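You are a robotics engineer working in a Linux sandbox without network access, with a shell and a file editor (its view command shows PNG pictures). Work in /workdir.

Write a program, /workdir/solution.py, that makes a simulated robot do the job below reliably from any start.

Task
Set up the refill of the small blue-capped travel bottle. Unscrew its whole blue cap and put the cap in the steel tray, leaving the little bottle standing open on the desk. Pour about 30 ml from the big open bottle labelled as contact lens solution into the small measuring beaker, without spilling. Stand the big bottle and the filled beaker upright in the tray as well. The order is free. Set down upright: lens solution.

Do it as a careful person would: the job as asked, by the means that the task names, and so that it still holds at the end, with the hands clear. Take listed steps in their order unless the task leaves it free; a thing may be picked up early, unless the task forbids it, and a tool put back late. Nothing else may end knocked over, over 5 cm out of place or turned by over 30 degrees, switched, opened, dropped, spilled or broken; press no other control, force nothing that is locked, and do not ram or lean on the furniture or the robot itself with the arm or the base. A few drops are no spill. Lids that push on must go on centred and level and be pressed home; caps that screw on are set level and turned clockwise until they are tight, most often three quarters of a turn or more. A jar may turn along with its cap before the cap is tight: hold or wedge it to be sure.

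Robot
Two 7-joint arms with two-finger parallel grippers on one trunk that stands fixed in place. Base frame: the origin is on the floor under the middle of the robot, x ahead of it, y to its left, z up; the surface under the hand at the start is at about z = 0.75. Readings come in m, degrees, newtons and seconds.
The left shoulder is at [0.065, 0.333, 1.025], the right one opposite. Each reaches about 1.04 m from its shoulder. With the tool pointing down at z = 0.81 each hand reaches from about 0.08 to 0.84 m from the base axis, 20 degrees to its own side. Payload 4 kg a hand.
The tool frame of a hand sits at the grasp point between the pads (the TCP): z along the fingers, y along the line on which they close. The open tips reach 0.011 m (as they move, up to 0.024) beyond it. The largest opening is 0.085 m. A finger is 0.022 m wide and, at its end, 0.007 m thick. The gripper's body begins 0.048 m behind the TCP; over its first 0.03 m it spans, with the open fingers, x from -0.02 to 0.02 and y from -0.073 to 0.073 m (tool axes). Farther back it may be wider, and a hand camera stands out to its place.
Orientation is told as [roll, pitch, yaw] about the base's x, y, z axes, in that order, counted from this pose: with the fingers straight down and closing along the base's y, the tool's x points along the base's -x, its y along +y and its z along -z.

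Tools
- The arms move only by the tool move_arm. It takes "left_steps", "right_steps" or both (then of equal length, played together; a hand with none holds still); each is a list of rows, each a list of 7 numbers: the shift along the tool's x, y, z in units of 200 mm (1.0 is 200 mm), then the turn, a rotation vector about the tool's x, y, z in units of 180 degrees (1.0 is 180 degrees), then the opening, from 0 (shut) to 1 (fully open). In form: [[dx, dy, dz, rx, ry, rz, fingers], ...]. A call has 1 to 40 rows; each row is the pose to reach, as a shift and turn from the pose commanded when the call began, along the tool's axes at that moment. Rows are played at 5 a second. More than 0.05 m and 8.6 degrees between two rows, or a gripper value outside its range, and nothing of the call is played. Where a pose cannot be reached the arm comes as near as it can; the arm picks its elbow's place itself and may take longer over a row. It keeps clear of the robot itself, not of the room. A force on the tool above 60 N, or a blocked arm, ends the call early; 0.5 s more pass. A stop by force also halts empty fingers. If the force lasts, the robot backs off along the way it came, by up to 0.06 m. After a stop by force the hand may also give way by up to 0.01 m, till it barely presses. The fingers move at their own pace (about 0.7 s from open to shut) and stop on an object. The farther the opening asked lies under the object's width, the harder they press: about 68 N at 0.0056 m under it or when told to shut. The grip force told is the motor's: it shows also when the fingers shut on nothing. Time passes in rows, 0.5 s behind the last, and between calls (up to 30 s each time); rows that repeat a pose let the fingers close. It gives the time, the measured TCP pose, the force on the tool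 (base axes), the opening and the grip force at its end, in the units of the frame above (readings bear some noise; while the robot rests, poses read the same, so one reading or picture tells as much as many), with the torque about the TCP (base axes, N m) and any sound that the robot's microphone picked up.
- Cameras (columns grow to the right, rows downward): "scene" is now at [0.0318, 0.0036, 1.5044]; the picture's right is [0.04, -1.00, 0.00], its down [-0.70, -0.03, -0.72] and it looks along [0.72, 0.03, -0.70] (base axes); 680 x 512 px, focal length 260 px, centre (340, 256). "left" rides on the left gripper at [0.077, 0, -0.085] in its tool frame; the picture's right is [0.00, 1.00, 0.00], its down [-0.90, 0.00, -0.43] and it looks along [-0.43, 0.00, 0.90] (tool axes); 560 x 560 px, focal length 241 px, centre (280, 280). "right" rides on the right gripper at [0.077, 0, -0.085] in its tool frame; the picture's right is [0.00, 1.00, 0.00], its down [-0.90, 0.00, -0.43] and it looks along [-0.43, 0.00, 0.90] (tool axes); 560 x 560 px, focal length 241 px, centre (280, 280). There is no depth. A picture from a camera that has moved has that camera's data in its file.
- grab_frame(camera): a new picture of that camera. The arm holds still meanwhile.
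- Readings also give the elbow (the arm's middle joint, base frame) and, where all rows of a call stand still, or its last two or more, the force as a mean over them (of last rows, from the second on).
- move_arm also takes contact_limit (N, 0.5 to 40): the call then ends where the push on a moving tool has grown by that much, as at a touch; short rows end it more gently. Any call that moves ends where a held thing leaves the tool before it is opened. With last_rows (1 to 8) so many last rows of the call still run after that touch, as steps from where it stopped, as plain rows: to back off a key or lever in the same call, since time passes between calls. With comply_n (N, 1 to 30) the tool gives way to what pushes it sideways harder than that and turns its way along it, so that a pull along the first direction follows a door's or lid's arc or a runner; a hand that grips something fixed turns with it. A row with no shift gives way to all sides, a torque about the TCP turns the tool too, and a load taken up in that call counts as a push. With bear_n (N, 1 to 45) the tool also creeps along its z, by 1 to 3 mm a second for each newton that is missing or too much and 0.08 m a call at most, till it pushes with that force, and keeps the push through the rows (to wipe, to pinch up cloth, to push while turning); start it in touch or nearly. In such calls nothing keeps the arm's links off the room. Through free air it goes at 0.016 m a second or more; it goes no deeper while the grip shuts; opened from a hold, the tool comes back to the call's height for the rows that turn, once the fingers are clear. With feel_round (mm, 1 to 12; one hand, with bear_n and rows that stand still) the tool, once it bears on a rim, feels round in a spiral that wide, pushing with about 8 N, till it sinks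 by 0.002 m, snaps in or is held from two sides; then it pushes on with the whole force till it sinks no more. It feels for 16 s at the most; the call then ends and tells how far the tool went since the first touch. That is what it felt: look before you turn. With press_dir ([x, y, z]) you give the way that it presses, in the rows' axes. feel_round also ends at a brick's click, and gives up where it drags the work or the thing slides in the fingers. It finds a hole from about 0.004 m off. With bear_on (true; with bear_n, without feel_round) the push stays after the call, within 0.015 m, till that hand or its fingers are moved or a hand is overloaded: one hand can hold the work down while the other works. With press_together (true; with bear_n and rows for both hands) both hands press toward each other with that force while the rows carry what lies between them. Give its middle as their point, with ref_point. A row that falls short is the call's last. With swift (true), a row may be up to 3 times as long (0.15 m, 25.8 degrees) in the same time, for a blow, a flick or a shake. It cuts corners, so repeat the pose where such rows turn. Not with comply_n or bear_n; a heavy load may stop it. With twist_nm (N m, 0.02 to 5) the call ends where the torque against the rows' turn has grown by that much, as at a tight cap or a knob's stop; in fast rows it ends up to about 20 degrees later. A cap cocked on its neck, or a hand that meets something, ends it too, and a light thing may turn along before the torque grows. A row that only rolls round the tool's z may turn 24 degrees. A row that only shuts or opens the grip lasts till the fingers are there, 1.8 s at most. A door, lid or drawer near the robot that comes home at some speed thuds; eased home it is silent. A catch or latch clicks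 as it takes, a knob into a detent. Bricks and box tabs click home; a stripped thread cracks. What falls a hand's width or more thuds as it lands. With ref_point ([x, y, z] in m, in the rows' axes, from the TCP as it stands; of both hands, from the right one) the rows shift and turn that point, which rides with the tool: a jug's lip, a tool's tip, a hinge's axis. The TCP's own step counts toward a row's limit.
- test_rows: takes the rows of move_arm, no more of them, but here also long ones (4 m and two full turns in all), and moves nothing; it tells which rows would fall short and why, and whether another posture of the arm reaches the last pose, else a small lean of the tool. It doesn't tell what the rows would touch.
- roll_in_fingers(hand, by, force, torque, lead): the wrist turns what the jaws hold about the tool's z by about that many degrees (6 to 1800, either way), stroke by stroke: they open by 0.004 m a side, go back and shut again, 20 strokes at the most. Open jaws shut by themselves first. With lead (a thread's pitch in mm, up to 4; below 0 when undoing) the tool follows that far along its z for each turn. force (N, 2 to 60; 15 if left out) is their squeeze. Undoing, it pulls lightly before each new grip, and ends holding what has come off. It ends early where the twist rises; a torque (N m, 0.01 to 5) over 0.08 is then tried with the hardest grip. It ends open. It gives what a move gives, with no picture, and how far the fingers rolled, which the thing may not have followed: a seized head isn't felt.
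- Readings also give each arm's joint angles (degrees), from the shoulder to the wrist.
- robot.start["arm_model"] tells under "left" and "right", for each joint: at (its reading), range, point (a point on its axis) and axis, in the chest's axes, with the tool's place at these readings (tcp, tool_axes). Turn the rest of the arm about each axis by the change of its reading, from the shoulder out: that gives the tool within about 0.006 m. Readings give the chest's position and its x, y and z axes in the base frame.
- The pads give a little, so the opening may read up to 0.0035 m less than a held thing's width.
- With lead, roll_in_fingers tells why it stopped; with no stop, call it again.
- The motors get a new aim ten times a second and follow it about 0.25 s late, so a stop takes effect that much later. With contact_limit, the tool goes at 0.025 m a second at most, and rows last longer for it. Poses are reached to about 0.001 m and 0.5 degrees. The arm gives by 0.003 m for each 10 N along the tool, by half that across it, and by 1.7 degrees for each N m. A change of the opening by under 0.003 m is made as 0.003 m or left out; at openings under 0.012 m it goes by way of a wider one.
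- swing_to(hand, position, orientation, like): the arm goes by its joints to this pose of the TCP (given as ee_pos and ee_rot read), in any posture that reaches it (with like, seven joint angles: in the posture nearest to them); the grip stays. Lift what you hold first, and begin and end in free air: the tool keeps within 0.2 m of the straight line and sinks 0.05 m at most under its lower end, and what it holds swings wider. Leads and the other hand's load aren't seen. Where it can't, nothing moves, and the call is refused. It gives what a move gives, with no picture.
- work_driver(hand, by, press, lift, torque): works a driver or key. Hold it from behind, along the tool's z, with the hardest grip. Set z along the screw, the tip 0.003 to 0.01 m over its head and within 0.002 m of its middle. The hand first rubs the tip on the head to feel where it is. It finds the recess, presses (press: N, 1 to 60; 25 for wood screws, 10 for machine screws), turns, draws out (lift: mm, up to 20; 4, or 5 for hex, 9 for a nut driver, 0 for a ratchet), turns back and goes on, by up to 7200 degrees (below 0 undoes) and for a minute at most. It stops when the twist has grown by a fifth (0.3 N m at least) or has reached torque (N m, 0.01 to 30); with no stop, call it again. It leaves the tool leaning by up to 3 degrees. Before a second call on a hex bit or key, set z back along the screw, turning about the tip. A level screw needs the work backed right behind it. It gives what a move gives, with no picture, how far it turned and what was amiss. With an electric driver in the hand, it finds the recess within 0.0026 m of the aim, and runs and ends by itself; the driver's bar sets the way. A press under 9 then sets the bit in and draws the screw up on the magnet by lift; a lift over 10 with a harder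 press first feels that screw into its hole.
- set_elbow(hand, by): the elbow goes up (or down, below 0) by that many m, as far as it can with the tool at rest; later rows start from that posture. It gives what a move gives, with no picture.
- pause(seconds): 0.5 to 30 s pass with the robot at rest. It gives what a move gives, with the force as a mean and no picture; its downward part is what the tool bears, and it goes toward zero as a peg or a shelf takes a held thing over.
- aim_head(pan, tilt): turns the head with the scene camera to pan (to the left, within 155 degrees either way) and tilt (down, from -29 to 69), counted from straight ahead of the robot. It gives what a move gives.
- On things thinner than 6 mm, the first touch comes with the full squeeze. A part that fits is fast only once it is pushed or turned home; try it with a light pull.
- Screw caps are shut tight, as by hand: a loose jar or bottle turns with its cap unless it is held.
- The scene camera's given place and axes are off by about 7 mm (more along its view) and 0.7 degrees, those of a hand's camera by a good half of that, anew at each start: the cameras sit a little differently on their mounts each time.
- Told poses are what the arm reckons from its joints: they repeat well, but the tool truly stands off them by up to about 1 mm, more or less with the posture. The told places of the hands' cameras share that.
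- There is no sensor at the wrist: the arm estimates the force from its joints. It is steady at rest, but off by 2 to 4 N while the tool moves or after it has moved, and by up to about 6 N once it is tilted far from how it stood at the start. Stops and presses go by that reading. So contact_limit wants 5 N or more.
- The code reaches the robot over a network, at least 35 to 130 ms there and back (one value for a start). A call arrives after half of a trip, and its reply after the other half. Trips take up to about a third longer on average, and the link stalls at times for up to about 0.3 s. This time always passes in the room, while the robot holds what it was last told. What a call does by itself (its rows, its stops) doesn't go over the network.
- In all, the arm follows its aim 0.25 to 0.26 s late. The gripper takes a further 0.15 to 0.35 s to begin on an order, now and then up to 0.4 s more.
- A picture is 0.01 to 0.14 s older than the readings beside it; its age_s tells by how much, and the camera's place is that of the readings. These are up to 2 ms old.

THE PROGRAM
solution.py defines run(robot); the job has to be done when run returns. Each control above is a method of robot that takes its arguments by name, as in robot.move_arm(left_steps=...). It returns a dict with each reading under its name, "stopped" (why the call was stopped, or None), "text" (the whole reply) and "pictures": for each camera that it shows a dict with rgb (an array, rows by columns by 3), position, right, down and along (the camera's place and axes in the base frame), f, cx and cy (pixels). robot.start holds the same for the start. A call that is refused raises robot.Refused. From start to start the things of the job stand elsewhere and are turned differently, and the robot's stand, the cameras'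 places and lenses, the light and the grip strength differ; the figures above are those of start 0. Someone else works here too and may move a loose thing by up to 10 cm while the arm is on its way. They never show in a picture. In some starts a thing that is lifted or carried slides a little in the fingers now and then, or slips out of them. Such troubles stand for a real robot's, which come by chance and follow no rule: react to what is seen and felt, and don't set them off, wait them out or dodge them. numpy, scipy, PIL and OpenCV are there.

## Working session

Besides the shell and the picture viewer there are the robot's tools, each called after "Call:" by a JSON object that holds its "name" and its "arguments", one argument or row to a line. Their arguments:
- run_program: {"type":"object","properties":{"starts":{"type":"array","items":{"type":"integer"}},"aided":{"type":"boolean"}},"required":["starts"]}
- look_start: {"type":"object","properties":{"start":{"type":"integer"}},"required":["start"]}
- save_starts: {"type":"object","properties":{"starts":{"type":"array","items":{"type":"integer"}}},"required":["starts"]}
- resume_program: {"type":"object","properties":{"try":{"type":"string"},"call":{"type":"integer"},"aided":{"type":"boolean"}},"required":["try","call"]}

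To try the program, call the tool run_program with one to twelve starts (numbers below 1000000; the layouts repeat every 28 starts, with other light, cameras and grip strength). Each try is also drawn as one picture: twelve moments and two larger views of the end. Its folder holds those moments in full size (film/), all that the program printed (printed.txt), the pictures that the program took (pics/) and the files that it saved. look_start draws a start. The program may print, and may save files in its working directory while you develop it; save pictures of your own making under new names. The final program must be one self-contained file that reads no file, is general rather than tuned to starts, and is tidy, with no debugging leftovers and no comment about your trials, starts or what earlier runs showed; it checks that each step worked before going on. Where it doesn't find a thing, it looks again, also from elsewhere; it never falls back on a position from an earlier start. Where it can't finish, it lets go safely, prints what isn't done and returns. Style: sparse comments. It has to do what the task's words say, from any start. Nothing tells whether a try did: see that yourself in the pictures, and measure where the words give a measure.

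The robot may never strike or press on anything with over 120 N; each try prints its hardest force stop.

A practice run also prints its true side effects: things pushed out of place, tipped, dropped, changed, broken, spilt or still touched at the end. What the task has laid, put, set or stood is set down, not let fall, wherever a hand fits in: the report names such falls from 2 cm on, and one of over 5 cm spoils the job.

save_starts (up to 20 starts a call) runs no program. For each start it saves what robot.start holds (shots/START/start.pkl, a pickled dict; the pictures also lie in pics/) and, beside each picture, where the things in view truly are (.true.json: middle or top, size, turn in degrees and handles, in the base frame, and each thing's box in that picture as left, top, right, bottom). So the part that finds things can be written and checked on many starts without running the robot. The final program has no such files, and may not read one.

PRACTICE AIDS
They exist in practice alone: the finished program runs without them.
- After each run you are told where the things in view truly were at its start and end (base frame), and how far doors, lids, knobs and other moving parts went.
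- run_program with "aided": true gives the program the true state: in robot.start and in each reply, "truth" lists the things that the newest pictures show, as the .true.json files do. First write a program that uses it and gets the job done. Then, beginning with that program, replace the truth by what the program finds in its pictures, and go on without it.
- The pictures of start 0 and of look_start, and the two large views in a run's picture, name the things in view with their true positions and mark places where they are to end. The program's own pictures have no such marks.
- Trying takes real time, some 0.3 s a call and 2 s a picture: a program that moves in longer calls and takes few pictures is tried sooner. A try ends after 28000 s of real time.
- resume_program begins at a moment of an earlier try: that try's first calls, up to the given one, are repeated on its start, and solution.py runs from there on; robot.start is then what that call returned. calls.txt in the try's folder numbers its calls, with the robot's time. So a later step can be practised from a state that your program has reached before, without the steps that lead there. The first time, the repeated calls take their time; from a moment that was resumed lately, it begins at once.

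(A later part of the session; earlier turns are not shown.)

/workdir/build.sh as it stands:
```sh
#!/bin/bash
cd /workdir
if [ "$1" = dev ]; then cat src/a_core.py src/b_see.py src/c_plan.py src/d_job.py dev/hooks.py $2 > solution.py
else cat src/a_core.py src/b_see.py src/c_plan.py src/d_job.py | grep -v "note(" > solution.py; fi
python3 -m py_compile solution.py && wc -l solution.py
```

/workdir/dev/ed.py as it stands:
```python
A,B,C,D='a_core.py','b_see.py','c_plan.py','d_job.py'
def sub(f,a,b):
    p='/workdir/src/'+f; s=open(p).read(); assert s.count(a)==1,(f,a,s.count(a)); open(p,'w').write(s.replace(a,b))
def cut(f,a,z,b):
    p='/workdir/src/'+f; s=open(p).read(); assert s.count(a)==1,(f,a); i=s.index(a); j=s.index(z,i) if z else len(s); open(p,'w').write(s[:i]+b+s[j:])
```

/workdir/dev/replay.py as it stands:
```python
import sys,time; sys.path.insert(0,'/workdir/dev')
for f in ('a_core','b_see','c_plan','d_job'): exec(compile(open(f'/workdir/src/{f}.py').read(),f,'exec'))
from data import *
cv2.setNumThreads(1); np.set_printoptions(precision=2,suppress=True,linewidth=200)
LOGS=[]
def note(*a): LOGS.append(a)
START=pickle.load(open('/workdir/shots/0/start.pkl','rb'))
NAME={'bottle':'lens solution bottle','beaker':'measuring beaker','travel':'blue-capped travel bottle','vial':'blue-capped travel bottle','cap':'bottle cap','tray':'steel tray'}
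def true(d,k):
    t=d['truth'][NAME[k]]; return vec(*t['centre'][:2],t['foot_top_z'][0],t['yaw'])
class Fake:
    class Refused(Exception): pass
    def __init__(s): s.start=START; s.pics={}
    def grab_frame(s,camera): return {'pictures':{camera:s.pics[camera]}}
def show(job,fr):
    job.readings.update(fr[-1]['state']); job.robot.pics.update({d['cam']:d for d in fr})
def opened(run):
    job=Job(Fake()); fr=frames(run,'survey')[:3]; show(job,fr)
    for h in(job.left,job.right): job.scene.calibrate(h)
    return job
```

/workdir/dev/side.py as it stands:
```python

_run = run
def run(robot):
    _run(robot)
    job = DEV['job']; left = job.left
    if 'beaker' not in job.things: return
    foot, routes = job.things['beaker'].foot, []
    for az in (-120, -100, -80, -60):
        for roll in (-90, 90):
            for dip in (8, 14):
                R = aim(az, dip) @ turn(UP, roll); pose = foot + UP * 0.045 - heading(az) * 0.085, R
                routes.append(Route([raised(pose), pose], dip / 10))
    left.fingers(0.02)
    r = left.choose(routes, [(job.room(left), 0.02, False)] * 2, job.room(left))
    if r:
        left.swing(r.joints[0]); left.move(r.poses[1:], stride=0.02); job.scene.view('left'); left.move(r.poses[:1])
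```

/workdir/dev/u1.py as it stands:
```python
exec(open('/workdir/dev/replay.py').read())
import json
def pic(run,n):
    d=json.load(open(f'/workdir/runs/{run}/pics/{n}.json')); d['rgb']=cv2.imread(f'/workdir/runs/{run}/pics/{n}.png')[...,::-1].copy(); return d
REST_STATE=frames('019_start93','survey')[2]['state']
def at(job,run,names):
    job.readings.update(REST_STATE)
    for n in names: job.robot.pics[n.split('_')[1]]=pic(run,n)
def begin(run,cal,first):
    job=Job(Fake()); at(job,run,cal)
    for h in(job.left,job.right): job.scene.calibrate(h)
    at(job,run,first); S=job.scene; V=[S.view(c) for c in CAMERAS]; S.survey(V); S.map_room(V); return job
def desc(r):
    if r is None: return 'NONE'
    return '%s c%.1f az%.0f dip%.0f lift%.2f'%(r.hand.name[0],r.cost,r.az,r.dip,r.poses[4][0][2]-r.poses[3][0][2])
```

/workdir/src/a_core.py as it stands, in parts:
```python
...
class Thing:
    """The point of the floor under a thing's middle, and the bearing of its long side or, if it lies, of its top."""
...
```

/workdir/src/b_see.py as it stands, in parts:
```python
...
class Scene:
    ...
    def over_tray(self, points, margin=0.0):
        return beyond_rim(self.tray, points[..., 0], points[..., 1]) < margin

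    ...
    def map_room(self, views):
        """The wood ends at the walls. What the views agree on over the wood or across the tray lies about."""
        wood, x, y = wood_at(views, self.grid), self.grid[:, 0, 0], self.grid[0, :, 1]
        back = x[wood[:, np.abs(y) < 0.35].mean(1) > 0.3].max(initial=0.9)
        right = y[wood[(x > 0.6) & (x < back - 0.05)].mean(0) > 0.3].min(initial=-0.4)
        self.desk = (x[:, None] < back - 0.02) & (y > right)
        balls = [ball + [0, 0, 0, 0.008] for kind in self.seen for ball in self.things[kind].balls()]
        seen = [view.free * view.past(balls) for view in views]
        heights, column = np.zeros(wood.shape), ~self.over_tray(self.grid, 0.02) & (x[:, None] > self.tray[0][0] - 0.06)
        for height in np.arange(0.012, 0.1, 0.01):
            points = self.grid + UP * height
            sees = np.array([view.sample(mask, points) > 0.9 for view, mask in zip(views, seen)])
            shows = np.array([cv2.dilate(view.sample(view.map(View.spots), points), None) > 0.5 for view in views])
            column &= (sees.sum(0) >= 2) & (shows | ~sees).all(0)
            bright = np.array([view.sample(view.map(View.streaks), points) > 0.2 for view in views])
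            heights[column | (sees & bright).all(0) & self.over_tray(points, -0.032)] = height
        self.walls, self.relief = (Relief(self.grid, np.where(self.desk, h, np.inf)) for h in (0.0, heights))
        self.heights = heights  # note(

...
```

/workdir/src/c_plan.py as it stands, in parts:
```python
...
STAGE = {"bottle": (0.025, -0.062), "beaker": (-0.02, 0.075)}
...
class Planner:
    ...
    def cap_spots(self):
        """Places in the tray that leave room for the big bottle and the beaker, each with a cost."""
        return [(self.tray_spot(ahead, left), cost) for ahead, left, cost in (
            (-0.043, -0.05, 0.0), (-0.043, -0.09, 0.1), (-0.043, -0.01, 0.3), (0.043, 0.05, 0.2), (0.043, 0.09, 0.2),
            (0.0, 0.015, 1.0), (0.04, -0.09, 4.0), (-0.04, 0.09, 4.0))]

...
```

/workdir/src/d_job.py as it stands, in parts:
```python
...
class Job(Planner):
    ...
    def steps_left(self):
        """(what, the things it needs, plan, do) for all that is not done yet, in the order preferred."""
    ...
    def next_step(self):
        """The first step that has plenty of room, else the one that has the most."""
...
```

View /workdir/v/a.png

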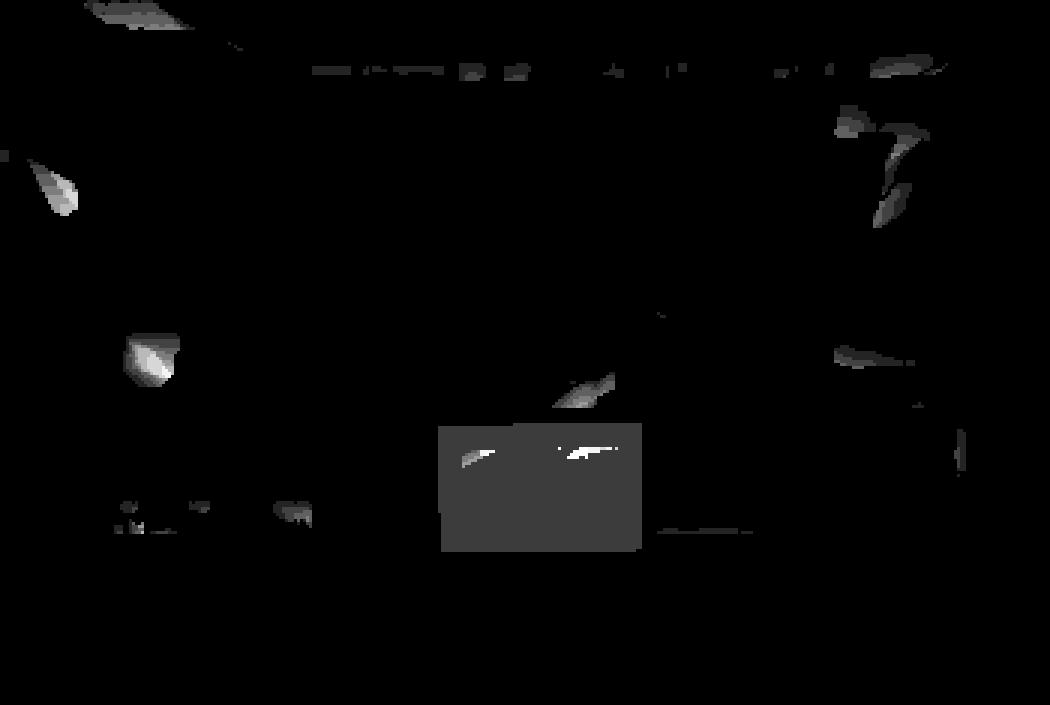

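```bash
cd /workdir/dev; python3 - <<'E'
from ed import *
sub(B,'''            heights[column | (sees & bright).all(0) & self.over_tray(points, -0.032)] = height
''','''            across = (sees & bright).all(0) & self.over_tray(points, -0.032) & (height < 0.045)
            heights[column | across] = height
''')
E
cd ..; cat > dev/u6.py <<'E'
exec(open('/workdir/dev/u1.py').read())
STAGE['bottle']=(0.025,float(sys.argv[1]))
for r in sys.argv[2:]:
    fs=[os.path.basename(f)[:-4] for f in sorted(glob.glob(f'/workdir/runs/{r}/pics/*.png'))][3:8]
    job=begin(r,fs[:2],fs[2:]); S=job.scene; t0=time.time(); out=[]
    lit=int((S.heights[S.over_tray(S.grid)]>0).sum())
    for k in range(7):
        st=job.next_step()
        if not st: break
        route,what,do=st; job.tries[what]+=1; out.append(route.kind[:3]+' '+route.hand.name[0]+'%.1f'%route.cost+(' WALLS' if S.relief is S.walls else ''))
        if do==job.put: job.things[route.kind]=route.goal
        elif do==job.pour: job.poured=30
        else:
            job.home=job.things['travel'].foot; S.kinds[-1:]=['vial','cap']; job.things['vial']=Thing('vial',job.things.pop('travel').foot); job.things['cap']=Thing('cap',job.cap_spots()[0][0]); S.seen=set(S.kinds); job.cap_is_laid=True
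    print(r[9:],lit,' | '.join(out),[s[0] for s in job.steps_left()] or '','%.0fs'%(time.time()-t0),flush=True)
E
R="$(cd runs; ls -d 023_* 019_* 018_*)"; (python3 dev/u6.py -0.062 $R > v/p62.txt &  python3 dev/u6.py -0.055 $R > v/p55.txt; wait); paste -d'\n' v/p62.txt v/p55.txt
```

```text
Still running in the background as job /tmp/bash_jobs.1000/6cd72e5e2fb9 (pid 8738).
```

```bash
cd /workdir; paste -d'\n' v/p62.txt v/p55.txt
```

```text
3 0 tra l1.6 | bot r0.7 | bea l0.9 | bot l1.5  20s
3 0 tra l1.6 | bot r0.7 | bea l0.9 | bot l1.5  18s
46 0 bot l1.2 | bea l0.9 | tra l5.0 | bot l1.8  29s
46 0 bot l1.2 | bea l0.9 | tra l5.1 | bot l1.8  27s
48 0 bot l0.7 | bea l0.9 | tra l6.3 | bot l1.7  25s
48 0 bot l0.7 | bea l0.9 | tra l7.5 | bot l1.7  24s
66 0 tra l1.6 | bot r2.1 | bea r1.1 | bot l0.9  23s
66 0 tra l1.6 | bot r2.1 | bea r1.1 | bot l0.9  23s
67 0 bot l1.8 | tra l2.5 | bea l2.4 | bot l0.9  22s
67 0 bot l1.8 | tra l2.5 | bea l2.4 | bot l0.9  25s
7 0 tra l2.3 | bot r0.7 | bea l0.8 | bot l1.8  19s
7 0 tra l2.3 | bot r0.7 | bea l0.8 | bot l1.8  19s
79 0 tra l2.8 | bot l3.0 | bea r3.6 | bot l1.4  15s
79 0 tra l2.8 | bot l2.9 | bea r4.5 | bot l1.4  16s
88 0 bot l1.1 | bea l0.8 | tra l6.5 | bot l1.1  21s
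88 0 bot l1.1 | bea l0.8 | tra l7.7 | bot l1.1  22s
100 0 tra l1.8 | bot r2.3 | bea l0.8 | bot l1.3  23s
100 0 tra l1.8 | bot r2.3 | bea l0.8 | bot l1.3  20s
84 0 tra l1.7 | bot r0.4 | bea l1.0 | bot l1.8  20s
84 0 tra l1.7 | bot r0.4 | bea l1.0 | bot l1.8  17s
85 0 tra l1.6 | bot r1.5 | bea l1.0 | bot l1.5  17s
85 0 tra l1.6 | bot r1.5 | bea l1.0 | bot l1.5  17s
86 0 bot l0.8 | bea l0.9 | tra l2.5 | bot l1.7  22s
86 0 bot l0.8 | bea l0.9 | tra l2.5 | bot l1.7  23s
89 0 tra l2.8 | bot l2.2 | bea l2.3 | bot l1.3  21s
89 0 tra l2.8 | bot l2.2 | bea l2.3 | bot l1.3  21s
90 0 tra l1.6 | bot l2.3 | bea l1.1 | bot l1.8  23s
90 0 tra l1.6 | bot l2.3 | bea l1.1 | bot l1.8  22s
92 0 tra l1.7 | bot r0.9 | bea l0.7 | bot l1.7  20s
92 0 tra l1.7 | bot r0.9 | bea l0.7 | bot l1.7  20s
93 0 tra l1.7 | bot r0.9 | bea l0.9 | bot l1.8  22s
93 0 tra l1.7 | bot r0.9 | bea l0.9 | bot l1.8  22s
96 0 tra l3.0 | bot r0.9 | bea r1.9 | bot l1.7  18s
96 0 tra l3.0 | bot r0.9 | bea r1.9 | bot l1.7  18s
97 0 bot r2.3 | bea l0.7 | tra l6.3 | bot l1.1  19s
97 0 bot r2.3 | bea l0.8 | tra l7.5 | bot l1.1  16s
98 0 tra l2.0 | bot r3.2 | bea l2.5 | bot l1.0  16s
98 0 tra l2.0 | bot r3.2 | bea l2.7 | bot l1.0  15s
99 0 bot r2.2 | tra l2.6 | bea l1.7 | bot l1.4  21s
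99 0 bot r2.2 | tra l2.6 | bea l1.7 | bot l1.4  24s
101 0 tra l2.8 | bot l1.5 | bea l1.4 | bot l1.6  17s
101 0 tra l2.8 | bot l1.3 | bea l1.4 | bot l1.6  16s
102 0 tra l3.1 | bot l0.9 | bea l1.1 | bot l1.7  22s
102 0 tra l3.1 | bot l0.9 | bea l1.1 | bot l1.7  23s
103 32 tra l1.6 | bot r2.5 | bea l0.6 | bot l1.1  23s
103 32 tra l1.6 | bot r2.5 | bea l0.6 | bot l1.1  22s
104 0 bot l0.7 | bea l0.9 | tra l6.3 | bot l1.6  22s
104 0 bot l0.7 | bea l0.9 | tra l7.5 | bot l1.6  21s
105 0 tra l2.2 | bot r1.0 | bea l0.9 | bot l1.7  21s
105 0 tra l2.2 | bot r0.9 | bea l0.9 | bot l1.7  18s
106 0 bot r2.5 | bea l0.8 | tra l4.6 | bot l1.1  21s
106 0 bot r2.5 | bea l0.8 | tra l4.6 | bot l1.1  20s
107 0 bot l2.3 | tra l3.5 | bea r4.0 | bot l1.4  24s
107 0 bot l2.3 | tra l3.5 | bea r4.7 | bot l1.4  26s
108 0 tra l1.6 | bot l1.6 | bea l0.9 | bot l1.7  17s
108 0 tra l1.6 | bot l1.6 | bea l0.9 | bot l1.7  17s
109 0 tra l3.1 | bot r0.5 | bea l0.8 | bot l1.7  20s
109 0 tra l3.1 | bot r0.5 | bea l0.8 | bot l1.7  24s
```

```bash
cd /workdir; kill -- -$(cat /tmp/bash_jobs.1000/6cd72e5e2fb9/pid) 2>/dev/null; ./build.sh dev dev/side.py; cat dev/g4.py | head -40
```

```text
1657 solution.py
from replay import *
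ims=[];lab=[]
for r in sys.argv[1:]:
    d=load(sorted(glob.glob(f'/workdir/runs/{r}/d[0-9]*.pkl'))[-1])
    job=Job(Fake()); show(job,[d]); job.scene.mounts=d['mounts']
    v=job.scene.view('left',masked=False)
    foot=d['things']['beaker'][0].copy(); foot[2]=0.754
    m=lambda s: s.edge(s.sides(circle(0.004, 0.0205), circle(0.058, 0.0248), 8))+0.5*s.edge(s.half(circle(0.0,0.0203),1))+0.5*s.edge(s.half(circle(0.062,0.025),1))
    sh,_,sc=settle(v,m,(foot,np.eye(3)),0,np.eye(3)*0.001,[],[4,4,3]); foot=foot+sh; print(r,sh*1000,sc,d['truth']['measuring beaker']['centre'],foot*1000)
    H=np.arange(0.066,-0.004,-0.0001); A=np.radians(bearing(v.position-foot)+np.linspace(-80,80,450))
    rad=0.0203+0.0047*H[:,None]/0.062
    W=foot+np.dstack([rad*np.cos(A),rad*np.sin(A),H[:,None]+0*A])
    im=v.sample(v.rgb,W); g=im.mean(2); med=np.median(g); im=np.clip((im-med)*(2.5)+170,0,255)*(g>med-35)[...,None]+im*(g<=med-35)[...,None]
    im=np.uint8(im).copy()
    for h in range(0,65,5): y=int((66-h)*10); cv2.line(im,(0,y),(18,y),(255,0,0),1); cv2.line(im,(215,y),(235,y),(255,0,0),1); cv2.putText(im,str(h),(20,y+4),0,0.4,(255,0,0))
    ims.append(im[200:520]); lab.append(r+' '+open(f'/workdir/runs/{r}/printed.txt').read().split('holds')[-1].strip())
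sheet(ims,4,'/workdir/v/a.png',lab)
```

Call:
{"name": "run_program", "arguments": {
  "starts": [101,103,47,75,96,102,109,7],
  "aided": true
}}

```text
start 101: the program ran to its end; ended at 468 s after 243 calls; force stops 0; side effects: none; picture: runs/024_start101/film.png
truly, at the start (base frame, m): blue-capped travel bottle middle [0.879, 0.218, 0.79], turned -80.0 degrees; steel tray top [0.52, 0.123, 0.753], turned -92.0 degrees; lens solution bottle middle [0.936, 0.071, 0.856], turned -71.0 degrees; measuring beaker middle [0.891, 0.302, 0.781], turned 65.0 degrees; steel tray middle [0.52, 0.123, 0.759], turned -90.0 degrees
truly, at the end (base frame, m): blue-capped travel bottle middle [0.876, 0.215, 0.79], turned -79.0 degrees; steel tray top [0.52, 0.123, 0.753], turned -92.0 degrees; lens solution bottle middle [0.545, 0.04, 0.86], turned -91.0 degrees; measuring beaker middle [0.496, 0.197, 0.785], turned 35.0 degrees; steel tray middle [0.52, 0.123, 0.759], turned -90.0 degrees; blue flip lid middle [0.481, 0.032, 0.776], turned to -0.0 degrees (shut 0.0, open 150.0); bottle cap middle [0.481, 0.032, 0.764], turned 9.0 degrees; funnel middle [0.7, 0.529, 0.781], turned -50.0 degrees
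truly, parts that move: blue flip lid turns from 0 (shut) to 150 (open) degrees: -0 at the start, -0 to -0 on the way, -0 at the end; pump head slides from 0 (shut) to 13 (open) mm: -0 at the start, -0 to -0 on the way, -0 at the end; pink flip lid turns from 0 (shut) to 150 (open) degrees: -0 at the start, -0 to -0 on the way, -0 at the end
The beaker holds about 34 ml.

start 103: the program ran to its end; ended at 459 s after 240 calls; force stops 0; side effects: none; picture: runs/024_start103/film.png
truly, at the start (base frame, m): blue-capped travel bottle middle [0.929, 0.056, 0.79], turned -80.0 degrees; steel tray top [0.57, -0.04, 0.753], turned -92.0 degrees; lens solution bottle middle [0.849, -0.227, 0.856], turned -14.0 degrees; measuring beaker middle [0.688, 0.266, 0.781], turned -123.0 degrees; steel tray middle [0.57, -0.04, 0.759], turned -90.0 degrees; screw pump middle [0.644, -0.017, 0.772], turned 33.0 degrees; pump head middle [0.707, -0.134, 0.765], slid to -0.0 (shut 0.0, open 0.013)
truly, at the end (base frame, m): blue-capped travel bottle middle [0.931, 0.055, 0.79], turned -81.0 degrees; steel tray top [0.57, -0.04, 0.753], turned -92.0 degrees; lens solution bottle middle [0.591, -0.108, 0.86], turned -90.0 degrees; measuring beaker middle [0.547, 0.034, 0.785], turned -122.0 degrees; steel tray middle [0.57, -0.04, 0.759], turned -90.0 degrees; blue flip lid middle [0.53, -0.129, 0.776], turned to -0.0 degrees (shut 0.0, open 150.0); screw pump middle [0.643, -0.017, 0.772], turned 32.0 degrees; bottle cap middle [0.53, -0.129, 0.764], turned -75.0 degrees; pump head middle [0.707, -0.134, 0.765], slid to -0.0 (shut 0.0, open 0.013)
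truly, parts that move: pump head slides from 0 (shut) to 13 (open) mm: -0 at the start, -0 to -0 on the way, -0 at the end; blue flip lid turns from 0 (shut) to 150 (open) degrees: -0 at the start, -0 to 1.3 on the way, -0 at the end; pink flip lid turns from 0 (shut) to 150 (open) degrees: -0 at the start, -0 to -0 on the way, -0 at the end
The beaker holds about 31 ml.

start 47: the program ran to its end; ended at 564 s after 306 calls; force stops 0; side effects: none; picture: runs/024_start47/film.png
truly, at the start (base frame, m): blue-capped travel bottle middle [0.929, 0.056, 0.79], turned -80.0 degrees; steel tray top [0.57, -0.04, 0.753], turned -92.0 degrees; lens solution bottle middle [0.849, -0.227, 0.856], turned -14.0 degrees; measuring beaker middle [0.688, 0.266, 0.781], turned -123.0 degrees; steel tray middle [0.57, -0.04, 0.759], turned -90.0 degrees; screw pump middle [0.639, -0.017, 0.772], turned 29.0 degrees; pump head middle [0.702, -0.135, 0.764], slid to -0.0 (shut 0.0, open 0.013)
truly, at the end (base frame, m): blue-capped travel bottle middle [0.927, 0.055, 0.79], turned -97.0 degrees; steel tray top [0.57, -0.04, 0.753], turned -92.0 degrees; lens solution bottle middle [0.591, -0.097, 0.86], turned -92.0 degrees; measuring beaker middle [0.547, 0.037, 0.785], turned -123.0 degrees; steel tray middle [0.57, -0.04, 0.759], turned -90.0 degrees; blue flip lid middle [0.528, -0.125, 0.776], turned to -0.0 degrees (shut 0.0, open 150.0); screw pump middle [0.639, -0.018, 0.772], turned 29.0 degrees; bottle cap middle [0.528, -0.125, 0.764], turned -100.0 degrees; pump head middle [0.701, -0.135, 0.764], slid to -0.0 (shut 0.0, open 0.013)
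truly, parts that move: pump head slides from 0 (shut) to 13 (open) mm: -0 at the start, -0 to -0 on the way, -0 at the end; blue flip lid turns from 0 (shut) to 150 (open) degrees: -0 at the start, -0 to 1.2 on the way, -0 at the end; pink flip lid turns from 0 (shut) to 150 (open) degrees: -0 at the start, -0 to -0 on the way, -0 at the end
Trouble: the bottle has slid in the fingers
The beaker holds about 32 ml.

start 75: the program ran to its end; ended at 569 s after 314 calls; force stops 0; side effects: none; picture: runs/024_start75/film.png
truly, at the start (base frame, m): blue-capped travel bottle middle [0.929, 0.056, 0.79], turned -80.0 degrees; steel tray top [0.57, -0.04, 0.753], turned -92.0 degrees; lens solution bottle middle [0.849, -0.227, 0.856], turned -14.0 degrees; measuring beaker middle [0.688, 0.266, 0.781], turned -123.0 degrees; steel tray middle [0.57, -0.04, 0.759], turned -90.0 degrees
truly, at the end (base frame, m): blue-capped travel bottle middle [0.919, 0.059, 0.79], turned -93.0 degrees; steel tray top [0.57, -0.04, 0.753], turned -92.0 degrees; lens solution bottle middle [0.591, -0.099, 0.86], turned -92.0 degrees; measuring beaker middle [0.548, 0.037, 0.785], turned -122.0 degrees; steel tray middle [0.57, -0.04, 0.759], turned -90.0 degrees; blue flip lid middle [0.525, -0.088, 0.776], turned to -0.0 degrees (shut 0.0, open 150.0); bottle cap middle [0.525, -0.088, 0.764], turned -29.0 degrees; screw pump middle [0.68, 0.0, 0.768], turned -148.0 degrees; pump head middle [0.751, -0.113, 0.764], slid to -0.0 (shut 0.0, open 0.013)
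truly, parts that move: blue flip lid turns from 0 (shut) to 150 (open) degrees: -0 at the start, -0 to 0.8 on the way, -0 at the end; pump head slides from 0 (shut) to 13 (open) mm: -0 at the start, -0 to -0 on the way, -0 at the end; pink flip lid turns from 0 (shut) to 150 (open) degrees: -0 at the start, -0 to -0 on the way, -0 at the end
Trouble: the bottle has slid in the fingers
The beaker holds about 32 ml.

start 96: the program ran to its end; ended at 541 s after 274 calls; force stops 0; side effects: none; picture: runs/024_start96/film.png
truly, at the start (base frame, m): blue-capped travel bottle middle [0.852, 0.045, 0.79], turned -80.0 degrees; steel tray top [0.493, -0.05, 0.753], turned -92.0 degrees; lens solution bottle middle [0.751, -0.033, 0.856], turned 55.0 degrees; measuring beaker middle [0.557, 0.253, 0.781], turned 130.0 degrees; steel tray middle [0.493, -0.05, 0.759], turned -90.0 degrees
truly, at the end (base frame, m): blue-capped travel bottle middle [0.852, 0.045, 0.79], turned -82.0 degrees; steel tray top [0.493, -0.05, 0.753], turned -92.0 degrees; lens solution bottle middle [0.525, -0.114, 0.86], turned 91.0 degrees; measuring beaker middle [0.482, 0.027, 0.785], turned 127.0 degrees; steel tray middle [0.493, -0.05, 0.759], turned -90.0 degrees; blue flip lid middle [0.458, -0.1, 0.776], turned to -0.0 degrees (shut 0.0, open 150.0)
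truly, parts that move: blue flip lid turns from 0 (shut) to 150 (open) degrees: -0 at the start, -0 to -0 on the way, -0 at the end; pump head slides from 0 (shut) to 13 (open) mm: -0 at the start, -0 to -0 on the way, -0 at the end
Trouble: the beaker is not where it was
The beaker holds about 32 ml.

start 102: the program ran to its end; ended at 866 s after 471 calls; force stops 0; side effects: none; picture: runs/024_start102/film.png
truly, at the start (base frame, m): blue-capped travel bottle middle [0.804, 0.097, 0.79], turned -80.0 degrees; steel tray top [0.447, 0.0, 0.753], turned -92.0 degrees; lens solution bottle middle [0.705, -0.106, 0.856], turned 118.0 degrees; measuring beaker middle [0.716, 0.32, 0.781], turned 85.0 degrees; steel tray middle [0.447, 0.0, 0.759], turned -90.0 degrees
truly, at the end (base frame, m): blue-capped travel bottle middle [0.799, 0.106, 0.79], turned -69.0 degrees; steel tray top [0.447, 0.0, 0.753], turned -92.0 degrees; lens solution bottle middle [0.48, -0.052, 0.86], turned 92.0 degrees; measuring beaker middle [0.431, 0.082, 0.785], turned 86.0 degrees; steel tray middle [0.447, 0.0, 0.759], turned -90.0 degrees; blue flip lid middle [0.413, -0.077, 0.776], turned to -0.0 degrees (shut 0.0, open 150.0); bottle cap middle [0.414, -0.078, 0.764], turned -122.0 degrees
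truly, parts that move: blue flip lid turns from 0 (shut) to 150 (open) degrees: -0 at the start, -0 to 0.2 on the way, -0 at the end; pump head slides from 0 (shut) to 13 (open) mm: -0 at the start, -0 to -0 on the way, -0 at the end; pink flip lid turns from 0 (shut) to 150 (open) degrees: -0 at the start, -0 to -0 on the way, -0 at the end
Trouble: the left hand did not get there (stopped in row 3 (left hand): the held thing left the tool; the commanded pose is now the measured one)
Trouble: the bottle has slid in the fingers
Trouble: the bottle has slid in the fingers
Trouble: the bottle has slid in the fingers
Trouble: the left hand did not get there (stopped in row 3 (left hand): the held thing left the tool; the commanded pose is now the measured one)
Trouble: the bottle has slid in the fingers
Trouble: the bottle has slid in the fingers
Not done: pour 30 ml
The beaker holds about 5 ml.

start 109: the program ran to its end; ended at 876 s after 446 calls; force stops 0; side effects: none; picture: runs/024_start109/film.png
truly, at the start (base frame, m): blue-capped travel bottle middle [0.835, 0.045, 0.79], turned -80.0 degrees; steel tray top [0.476, -0.05, 0.753], turned -92.0 degrees; lens solution bottle middle [0.606, -0.339, 0.856], turned 79.0 degrees; measuring beaker middle [0.708, 0.111, 0.781], turned 96.0 degrees; steel tray middle [0.476, -0.05, 0.759], turned -90.0 degrees
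truly, at the end (base frame, m): blue-capped travel bottle middle [0.834, 0.044, 0.79], turned 124.0 degrees; steel tray top [0.476, -0.05, 0.753], turned -92.0 degrees; lens solution bottle middle [0.505, -0.121, 0.86], turned 89.0 degrees; measuring beaker middle [0.458, 0.031, 0.785], turned 85.0 degrees; steel tray middle [0.476, -0.05, 0.759], turned -90.0 degrees; blue flip lid middle [0.442, -0.136, 0.776], turned to -0.0 degrees (shut 0.0, open 150.0); bottle cap middle [0.442, -0.136, 0.764], turned -133.0 degrees
truly, parts that move: blue flip lid turns from 0 (shut) to 150 (open) degrees: -0 at the start, -0 to -0 on the way, -0 at the end; pump head slides from 0 (shut) to 13 (open) mm: -0 at the start, -0 to -0 on the way, -0 at the end
Trouble: the left hand did not get there (stopped in row 5 (left hand): the held thing left the tool; the commanded pose is now the measured one)
Trouble: the left hand did not get there (stopped in row 4 (left hand): the held thing left the tool; the commanded pose is now the measured one)
Trouble: the bottle has slid in the fingers
Trouble: the bottle has slid in the fingers
The beaker holds about 32 ml.

start 7: the program ran to its end; ended at 755 s after 394 calls; force stops 0; side effects: none; picture: runs/024_start7/film.png
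truly, at the start (base frame, m): blue-capped travel bottle middle [0.829, 0.128, 0.79], turned -80.0 degrees; steel tray top [0.47, 0.033, 0.753], turned -92.0 degrees; lens solution bottle middle [0.692, -0.119, 0.856], turned -71.0 degrees; measuring beaker middle [0.632, 0.179, 0.781], turned -32.0 degrees; steel tray middle [0.47, 0.033, 0.759], turned -90.0 degrees; funnel middle [0.65, 0.479, 0.781], turned -50.0 degrees
truly, at the end (base frame, m): blue-capped travel bottle middle [0.828, 0.127, 0.79], turned -83.0 degrees; steel tray top [0.47, 0.033, 0.753], turned -92.0 degrees; lens solution bottle middle [0.453, -0.017, 0.86], turned -98.0 degrees; measuring beaker middle [0.451, 0.111, 0.785], turned -31.0 degrees; steel tray middle [0.47, 0.033, 0.759], turned -90.0 degrees; blue flip lid middle [0.418, -0.05, 0.776], turned to -0.0 degrees (shut 0.0, open 150.0); bottle cap middle [0.418, -0.05, 0.764], turned -100.0 degrees
truly, parts that move: blue flip lid turns from 0 (shut) to 150 (open) degrees: -0 at the start, -0 to 1.6 on the way, -0 at the end; pump head slides from 0 (shut) to 13 (open) mm: -0 at the start, -0 to -0 on the way, -0 at the end
Trouble: the bottle has slid in the fingers
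Trouble: the bottle has slid in the fingers
Trouble: the bottle has slid in the fingers
Trouble: the bottle has slid in the fingers
The beaker holds about 31 ml.
```

```bash
cd /workdir/runs; for s in 101 7; do echo "== $s"; sed -n '/DO pour/,$p' 024_start$s/log.txt | grep -v "^ \[\|gauge\|find beaker\|find vial\|find cap\|^tray" | sed 's/stopped in row.*as much//' | cut -c1-130 | awk '/hold/{k=$0; sub(/.*hold/,"",k); split(k,a,"]"); if(a[1]==p) next; p=a[1]} {print}' | head -120; done
```

```text
== 101
DO pour bottle
[44 l 344s]   look bottle [-0.001 -0.005  0.   ] 0.841
[45 l 346s]   look bottle [0.    0.001 0.   ] 0.78
grip body 0.043 49.1 [-1.2, 5.0, -1.1]
[46 l 351s]   hold bottle [ 0.122 -0.125 -1.576] -1.875 1.107 1.007
[47 l 352s]   hold bottle [ 0.183 -0.125 -1.334] -1.875 1.095 0.995
[48 l 355s]   hold bottle [ 0.122 -0.125 -1.576] -1.875 1.094 0.994
[50 l 361s]   hold bottle [-0.181  0.    -1.758] -1.5 0.926 0.822
[51 l 363s]   hold bottle [-0.423 -0.125 -1.698] -1.875 0.916 0.816
[52 l 365s]   hold bottle [-0.302  0.    -1.213] -2.625 0.776 0.676
  hold bottle [-0.545 -0.375 -1.152] -2.625 0.763 0.668
  hold bottle [-0.363 -0.125 -1.455] -2.25 0.76 0.66
DOSE 82.50 x6 -> 0.0
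  hold bottle [-0.363  0.    -1.455] -2.25 0.776 0.676
DOSE 84.00 x6 -> 0.0
  hold bottle [-0.363 -0.125 -1.455] -2.25 0.801 0.701
DOSE 85.50 x6 -> 0.0
DOSE 87.00 x6 -> 0.0
DOSE 88.50 x6 -> 0.0
  hold bottle [-1.757 -0.125 -1.881] -1.875 0.792 0.692
DOSE 90.00 x6 -> 0.0
  hold bottle [-1.575 -0.125 -2.184] -1.875 0.798 0.695
DOSE 91.50 x6 -> 4.1
  hold bottle [-2.   -0.25 -1.82] -1.875 0.766 0.666
DOSE 92.59 x6 -> 15.6
  hold bottle [-1.818 -0.125 -2.123] -1.875 0.768 0.668
DOSE 93.16 x6 -> 26.6
  hold bottle [-2.724 -0.125 -7.823] 5.25 0.819 0.726
DOSE 93.75 x0 -> 33.5
[64 l 425s]   hold bottle [-2.724 -0.125 -6.793] 3.375 0.788 0.688
[65 l 427s]   hold bottle [-2.481  0.    -7.884] 5.25 0.858 0.751
[66 l 429s]   hold bottle [-3.027 -0.125 -6.975] 3.75 0.942 0.842
[67 l 432s]   hold bottle [-2.724 -0.25  -6.793] 3.75 1.075 0.975
[68 l 435s]   hold bottle [-2.664  0.    -6.55 ] 3.75 1.113 1.013
[69 l 437s]   hold bottle [-2.664 -0.125 -6.55 ] 3.75 1.108 1.008
down  [-0.001 -0.     0.003] [-1.0, 3.4, -0.7] 0.043
[70 l 454s] [71 r 454s] [72 s 454s] tray 3 [[ 0.523  0.124  0.75  90.   ]
find bottle 0.008 False [ 0.542  0.044  0.753 87.99 ] [0.28  0.793 0.704] 0.749
[73 l 465s] 
== 7
DO pour bottle
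[42 l 343s]   look bottle [ 0.    -0.007  0.   ] 0.708
[43 l 345s]   look bottle [0.    0.001 0.   ] 0.644
grip body 0.043 58.3 [1.7, 2.7, 2.8]
[44 l 350s]   hold bottle [ 1.584 -0.5   -6.451] -0.75 0.741 0.938
[45 l 352s]   hold bottle [-40.108   0.125   3.461] -0.75 0.161 0.972
TROUBLE the bottle has slid in the fingers
[46 l 355s]   hold bottle [-44.453  -1.875   5.175] 0.375 0.521 0.118
down  [-0.001 -0.     0.001] [2.5, 2.5, 0.5] 0.038
[47 l 370s] [48 r 370s] [49 s 370s] tray 3 [[ 0.471  0.035  0.75  87.604]
find bottle 0.008 False [ 0.489 -0.014  0.753 89.395] [0.206 0.246 0.356] 0.301
find bottle None False [ 0.455 -0.017  0.753 83.722] [0.915 0.717 0.605] 0.816
  plan pour 30 ml left c5.0 az-96 dip14 lift0.085
DO pour bottle
[50 l 397s]   look bottle [-0.001 -0.005  0.   ] 0.921
[51 l 399s]   look bottle [0.001 0.002 0.   ] 0.75
grip body 0.043 58.5 [1.4, 2.5, 0.2]
[52 l 405s]   hold bottle [ 0.971 -1.    -1.273] -2.25 1.061 0.523
[53 l 407s]   hold bottle [ 1.214 -1.    -1.333] -1.875 1.036 0.559
[54 l 409s]   hold bottle [ 1.214 -0.75  -1.333] -2.25 1.042 0.942
[55 l 412s]   hold bottle [ 0.971 -0.875 -1.273] -2.25 1.049 0.949
[56 l 415s]   hold bottle [ 1.153 -0.75  -1.576] -1.875 1.058 0.958
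[57 l 417s]   hold bottle [ 0.971 -0.75  -1.273] -1.875 1.092 0.996
[58 l 419s]   hold bottle [ 0.971 -0.625 -1.273] -2.25 1.046 0.94
DOSE 82.50 x6 -> 0.0
  hold bottle [ 1.153 -0.75  -1.576] -1.875 1.05 0.95
DOSE 84.00 x6 -> 0.0
DOSE 85.50 x6 -> 0.0
  hold bottle [-1.027 -0.375 -6.185] 3.0 1.103 1.003
DOSE 87.00 x6 -> 0.0
DOSE 88.50 x6 -> 0.0
  hold bottle [-1.027 -0.5   -6.185] 3.0 1.102 1.0
DOSE 90.00 x6 -> 0.0
  hold bottle [-2.056 -0.375 -9.278] 6.75 1.133 1.035
TROUBLE the bottle has slid in the fingers
[67 l 462s]   hold bottle [-2.056 -0.5   -9.278] 6.75 1.166 1.066
[68 l 464s]   hold bottle [-2.298 -0.25  -9.218] 6.75 1.142 1.042
[69 l 466s]   hold bottle [-2.421 -0.375 -7.641] 4.5 1.101 1.054
[70 l 470s]   hold bottle [-1.995 -0.5   -9.036] 6.375 1.082 0.982
[71 l 472s]   hold bottle [-2.298 -0.625 -9.218] 6.75 1.077 0.977
[72 l 475s]   hold bottle [-7.09  -0.5   -6.735] 5.25 1.1 1.0
down  [0.001 0.001 0.001] [1.5, 2.3, -0.7] 0.043
[73 l 492s] [74 r 492s] [75 s 492s] tray 3 [[ 0.473  0.035  0.75  87.604]
find bottle 0.008 False [ 0.456 -0.015  0.753 84.438] [0.887 0.686 0.625] 0.787
  plan pour 30 ml left c6.2 az-96 dip14 lift0.085
DO pour bottle
[76 l 507s]   look bottle [-0.001 -0.004  0.   ] 0.92
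[77 l 509s]   look bottle [0. 0. 0.] 0.708
grip body 0.043 58.6 [1.8, 2.7, 1.3]
[78 l 515s]   hold bottle [ 0.607 -0.875 -1.697] -2.25 1.049 0.949
[79 l 517s]   hold bottle [-38.208  -0.625  13.133] -3.75 0.166 0.883
TROUBLE the bottle has slid in the fingers
[80 l 518s]   hold bottle [-38.45   -0.875  13.194] -3.375 0.971 0.87
down  [-0.    -0.001  0.001] [1.4, 0.2, 2.4] 0.043
[81 l 536s] [82 r 536s] [83 s 536s] tray 3 [[ 0.472  0.034  0.75  87.604]
find bottle 0.008 False [ 0.452 -0.02   0.753 82.483] [0.939 0.747 0.56 ] 0.843
  plan pour 30 ml left c8.0 az-96 dip14 lift0.085
DO pour bottle
[84 l 551s]   look bottle [-0.004 -0.005  0.   ] 0.946
[85 l 553s]   look bottle [0.001 0.001 0.   ] 0.751
grip body 0.043 56.4 [1.7, 3.0, 1.8]
[86 l 558s]   hold bottle [ 1.031 -0.875 -1.03 ] -2.25 1.006 0.906
[87 l 561s]   hold bottle [-5.578 -0.5   -0.671] -1.125 1.057 0.957
[88 l 563s]   hold bottle [-5.881 -0.625 -0.853] -0.75 1.061 0.961
[89 l 566s]   hold bottle [-5.699 -0.625 -1.156] 0.0 1.049 0.956
[91 l 572s]   hold bottle [-9.092 -0.375 -4.432] 4.125 1.205 1.105
TROUBLE the bottle has slid in the fingers
[94 l 578s]   hold bottle [-8.85  -0.5   -4.493] 3.75 1.112 1.012
[95 l 581s]   hold bottle [-9.092 -0.5   -4.432] 4.125 1.138 1.038
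[96 l 583s]   hold bottle [-11.337  -0.5    -3.1  ] 2.625 1.082 0.982
down  [0.    0.001 0.001] [0.1, 1.8, 0.9] 0.043
[97 l 602s] [98 r 602s] [99 s 602s] tray 3 [[ 0.474  0.034  0.75  90.   ]
find bottle 0.008 False [ 0.452 -0.02   0.753 84.402] [0.89  0.744 0.609] 0.817
  plan pour 30 ml left c10.4 az-98 dip14 lift0.085
DO pour bottle
[100 l 619s]   look bottle [-0.001 -0.001  0.   ] 0.883
[101 l 621s]   look bottle [0.001 0.001 0.   ] 0.769
grip body 0.043 58.4 [0.3, 3.2, 1.0]
[102 l 627s]   hold bottle [ 1.275 -0.25  -2.121] -2.25 1.054 0.954
[103 l 629s]   hold bottle [ 1.275 -0.125 -2.121] -1.875 1.007 0.907
[105 l 634s]   hold bottle [ 1.275  0.    -2.121] -2.25 1.048 0.948
[106 l 638s]   hold bottle [ 1.275 -0.125 -2.121] -2.25 1.064 0.964
[108 l 641s]   hold bottle [ 1.457 -0.125 -2.424] -1.875 1.06 0.96
  hold bottle [ 1.275  0.375 -2.121] -2.25 1.065 0.965
  hold bottle [ 1.457 -0.125 -2.424] -1.875 1.055 0.955
DOSE 82.50 x6 -> 0.0
  hold bottle [ 1.214 -0.125 -2.364] -1.875 1.061 0.961
DOSE 84.00 x6 -> 0.0
  hold bottle [ 1.457 -0.125 -2.424] -1.875 1.059 0.959
DOSE 85.50 x6 -> 0.0
  hold bottle [ 1.214  0.    -2.364] -1.875 1.06 0.96
DOSE 87.00 x6 -> 0.0
  hold bottle [ 1.457  0.    -2.424] -1.875 1.068 0.971
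DOSE 88.50 x6 -> 0.0
  hold bottle [-0.178 -0.    -5.882] 2.625 1.046 0.946
DOSE 90.00 x6 -> 0.0
  hold bottle [-0.118 -0.    -5.639] 1.875 1.056 0.956
DOSE 91.50 x6 -> 0.0
  hold bottle [ 0.126 -0.125 -6.73 ] 3.75 1.042 0.937
DOSE 93.00 x6 -> 5.6
  hold bottle [-0.178 -0.125 -5.882] 2.625 1.036 0.89
DOSE 93.90 x6 -> 14.5
  hold bottle [ 0.004 -0.125 -6.185] 3.0 1.043 0.9
DOSE 94.48 x6 -> 26.6
  hold bottle [-0.057 -0.125 -6.427] 3.375 1.05 0.912
DOSE 95.10 x0 -> 30.6
[121 l 709s]   hold bottle [ -3.631  -0.125 -10.431] 7.125 1.207 1.107
[123 l 714s]   hold bottle [ -3.631  -0.5   -10.431] 6.75 1.119 1.019
[124 l 717s]   hold bottle [ -3.814  -0.25  -10.128] 6.75 1.126 1.026
[125 l 720s]   hold bottle [ -3.631  -0.375 -10.431] 6.75 1.154 1.054
down  [-0.     0.     0.002] [1.1, 2.3, 1.0] 0.043
[126 l 738s] [127 r 738s] [128 s 738s] tray 3 [[ 0.472  0.035  0.75  87.604]
find bottle 0.008 False [ 0.453 -0.017  0.753 82.237] [0.945 0.724 0.637] 0.834
[129 l 752s] 
```

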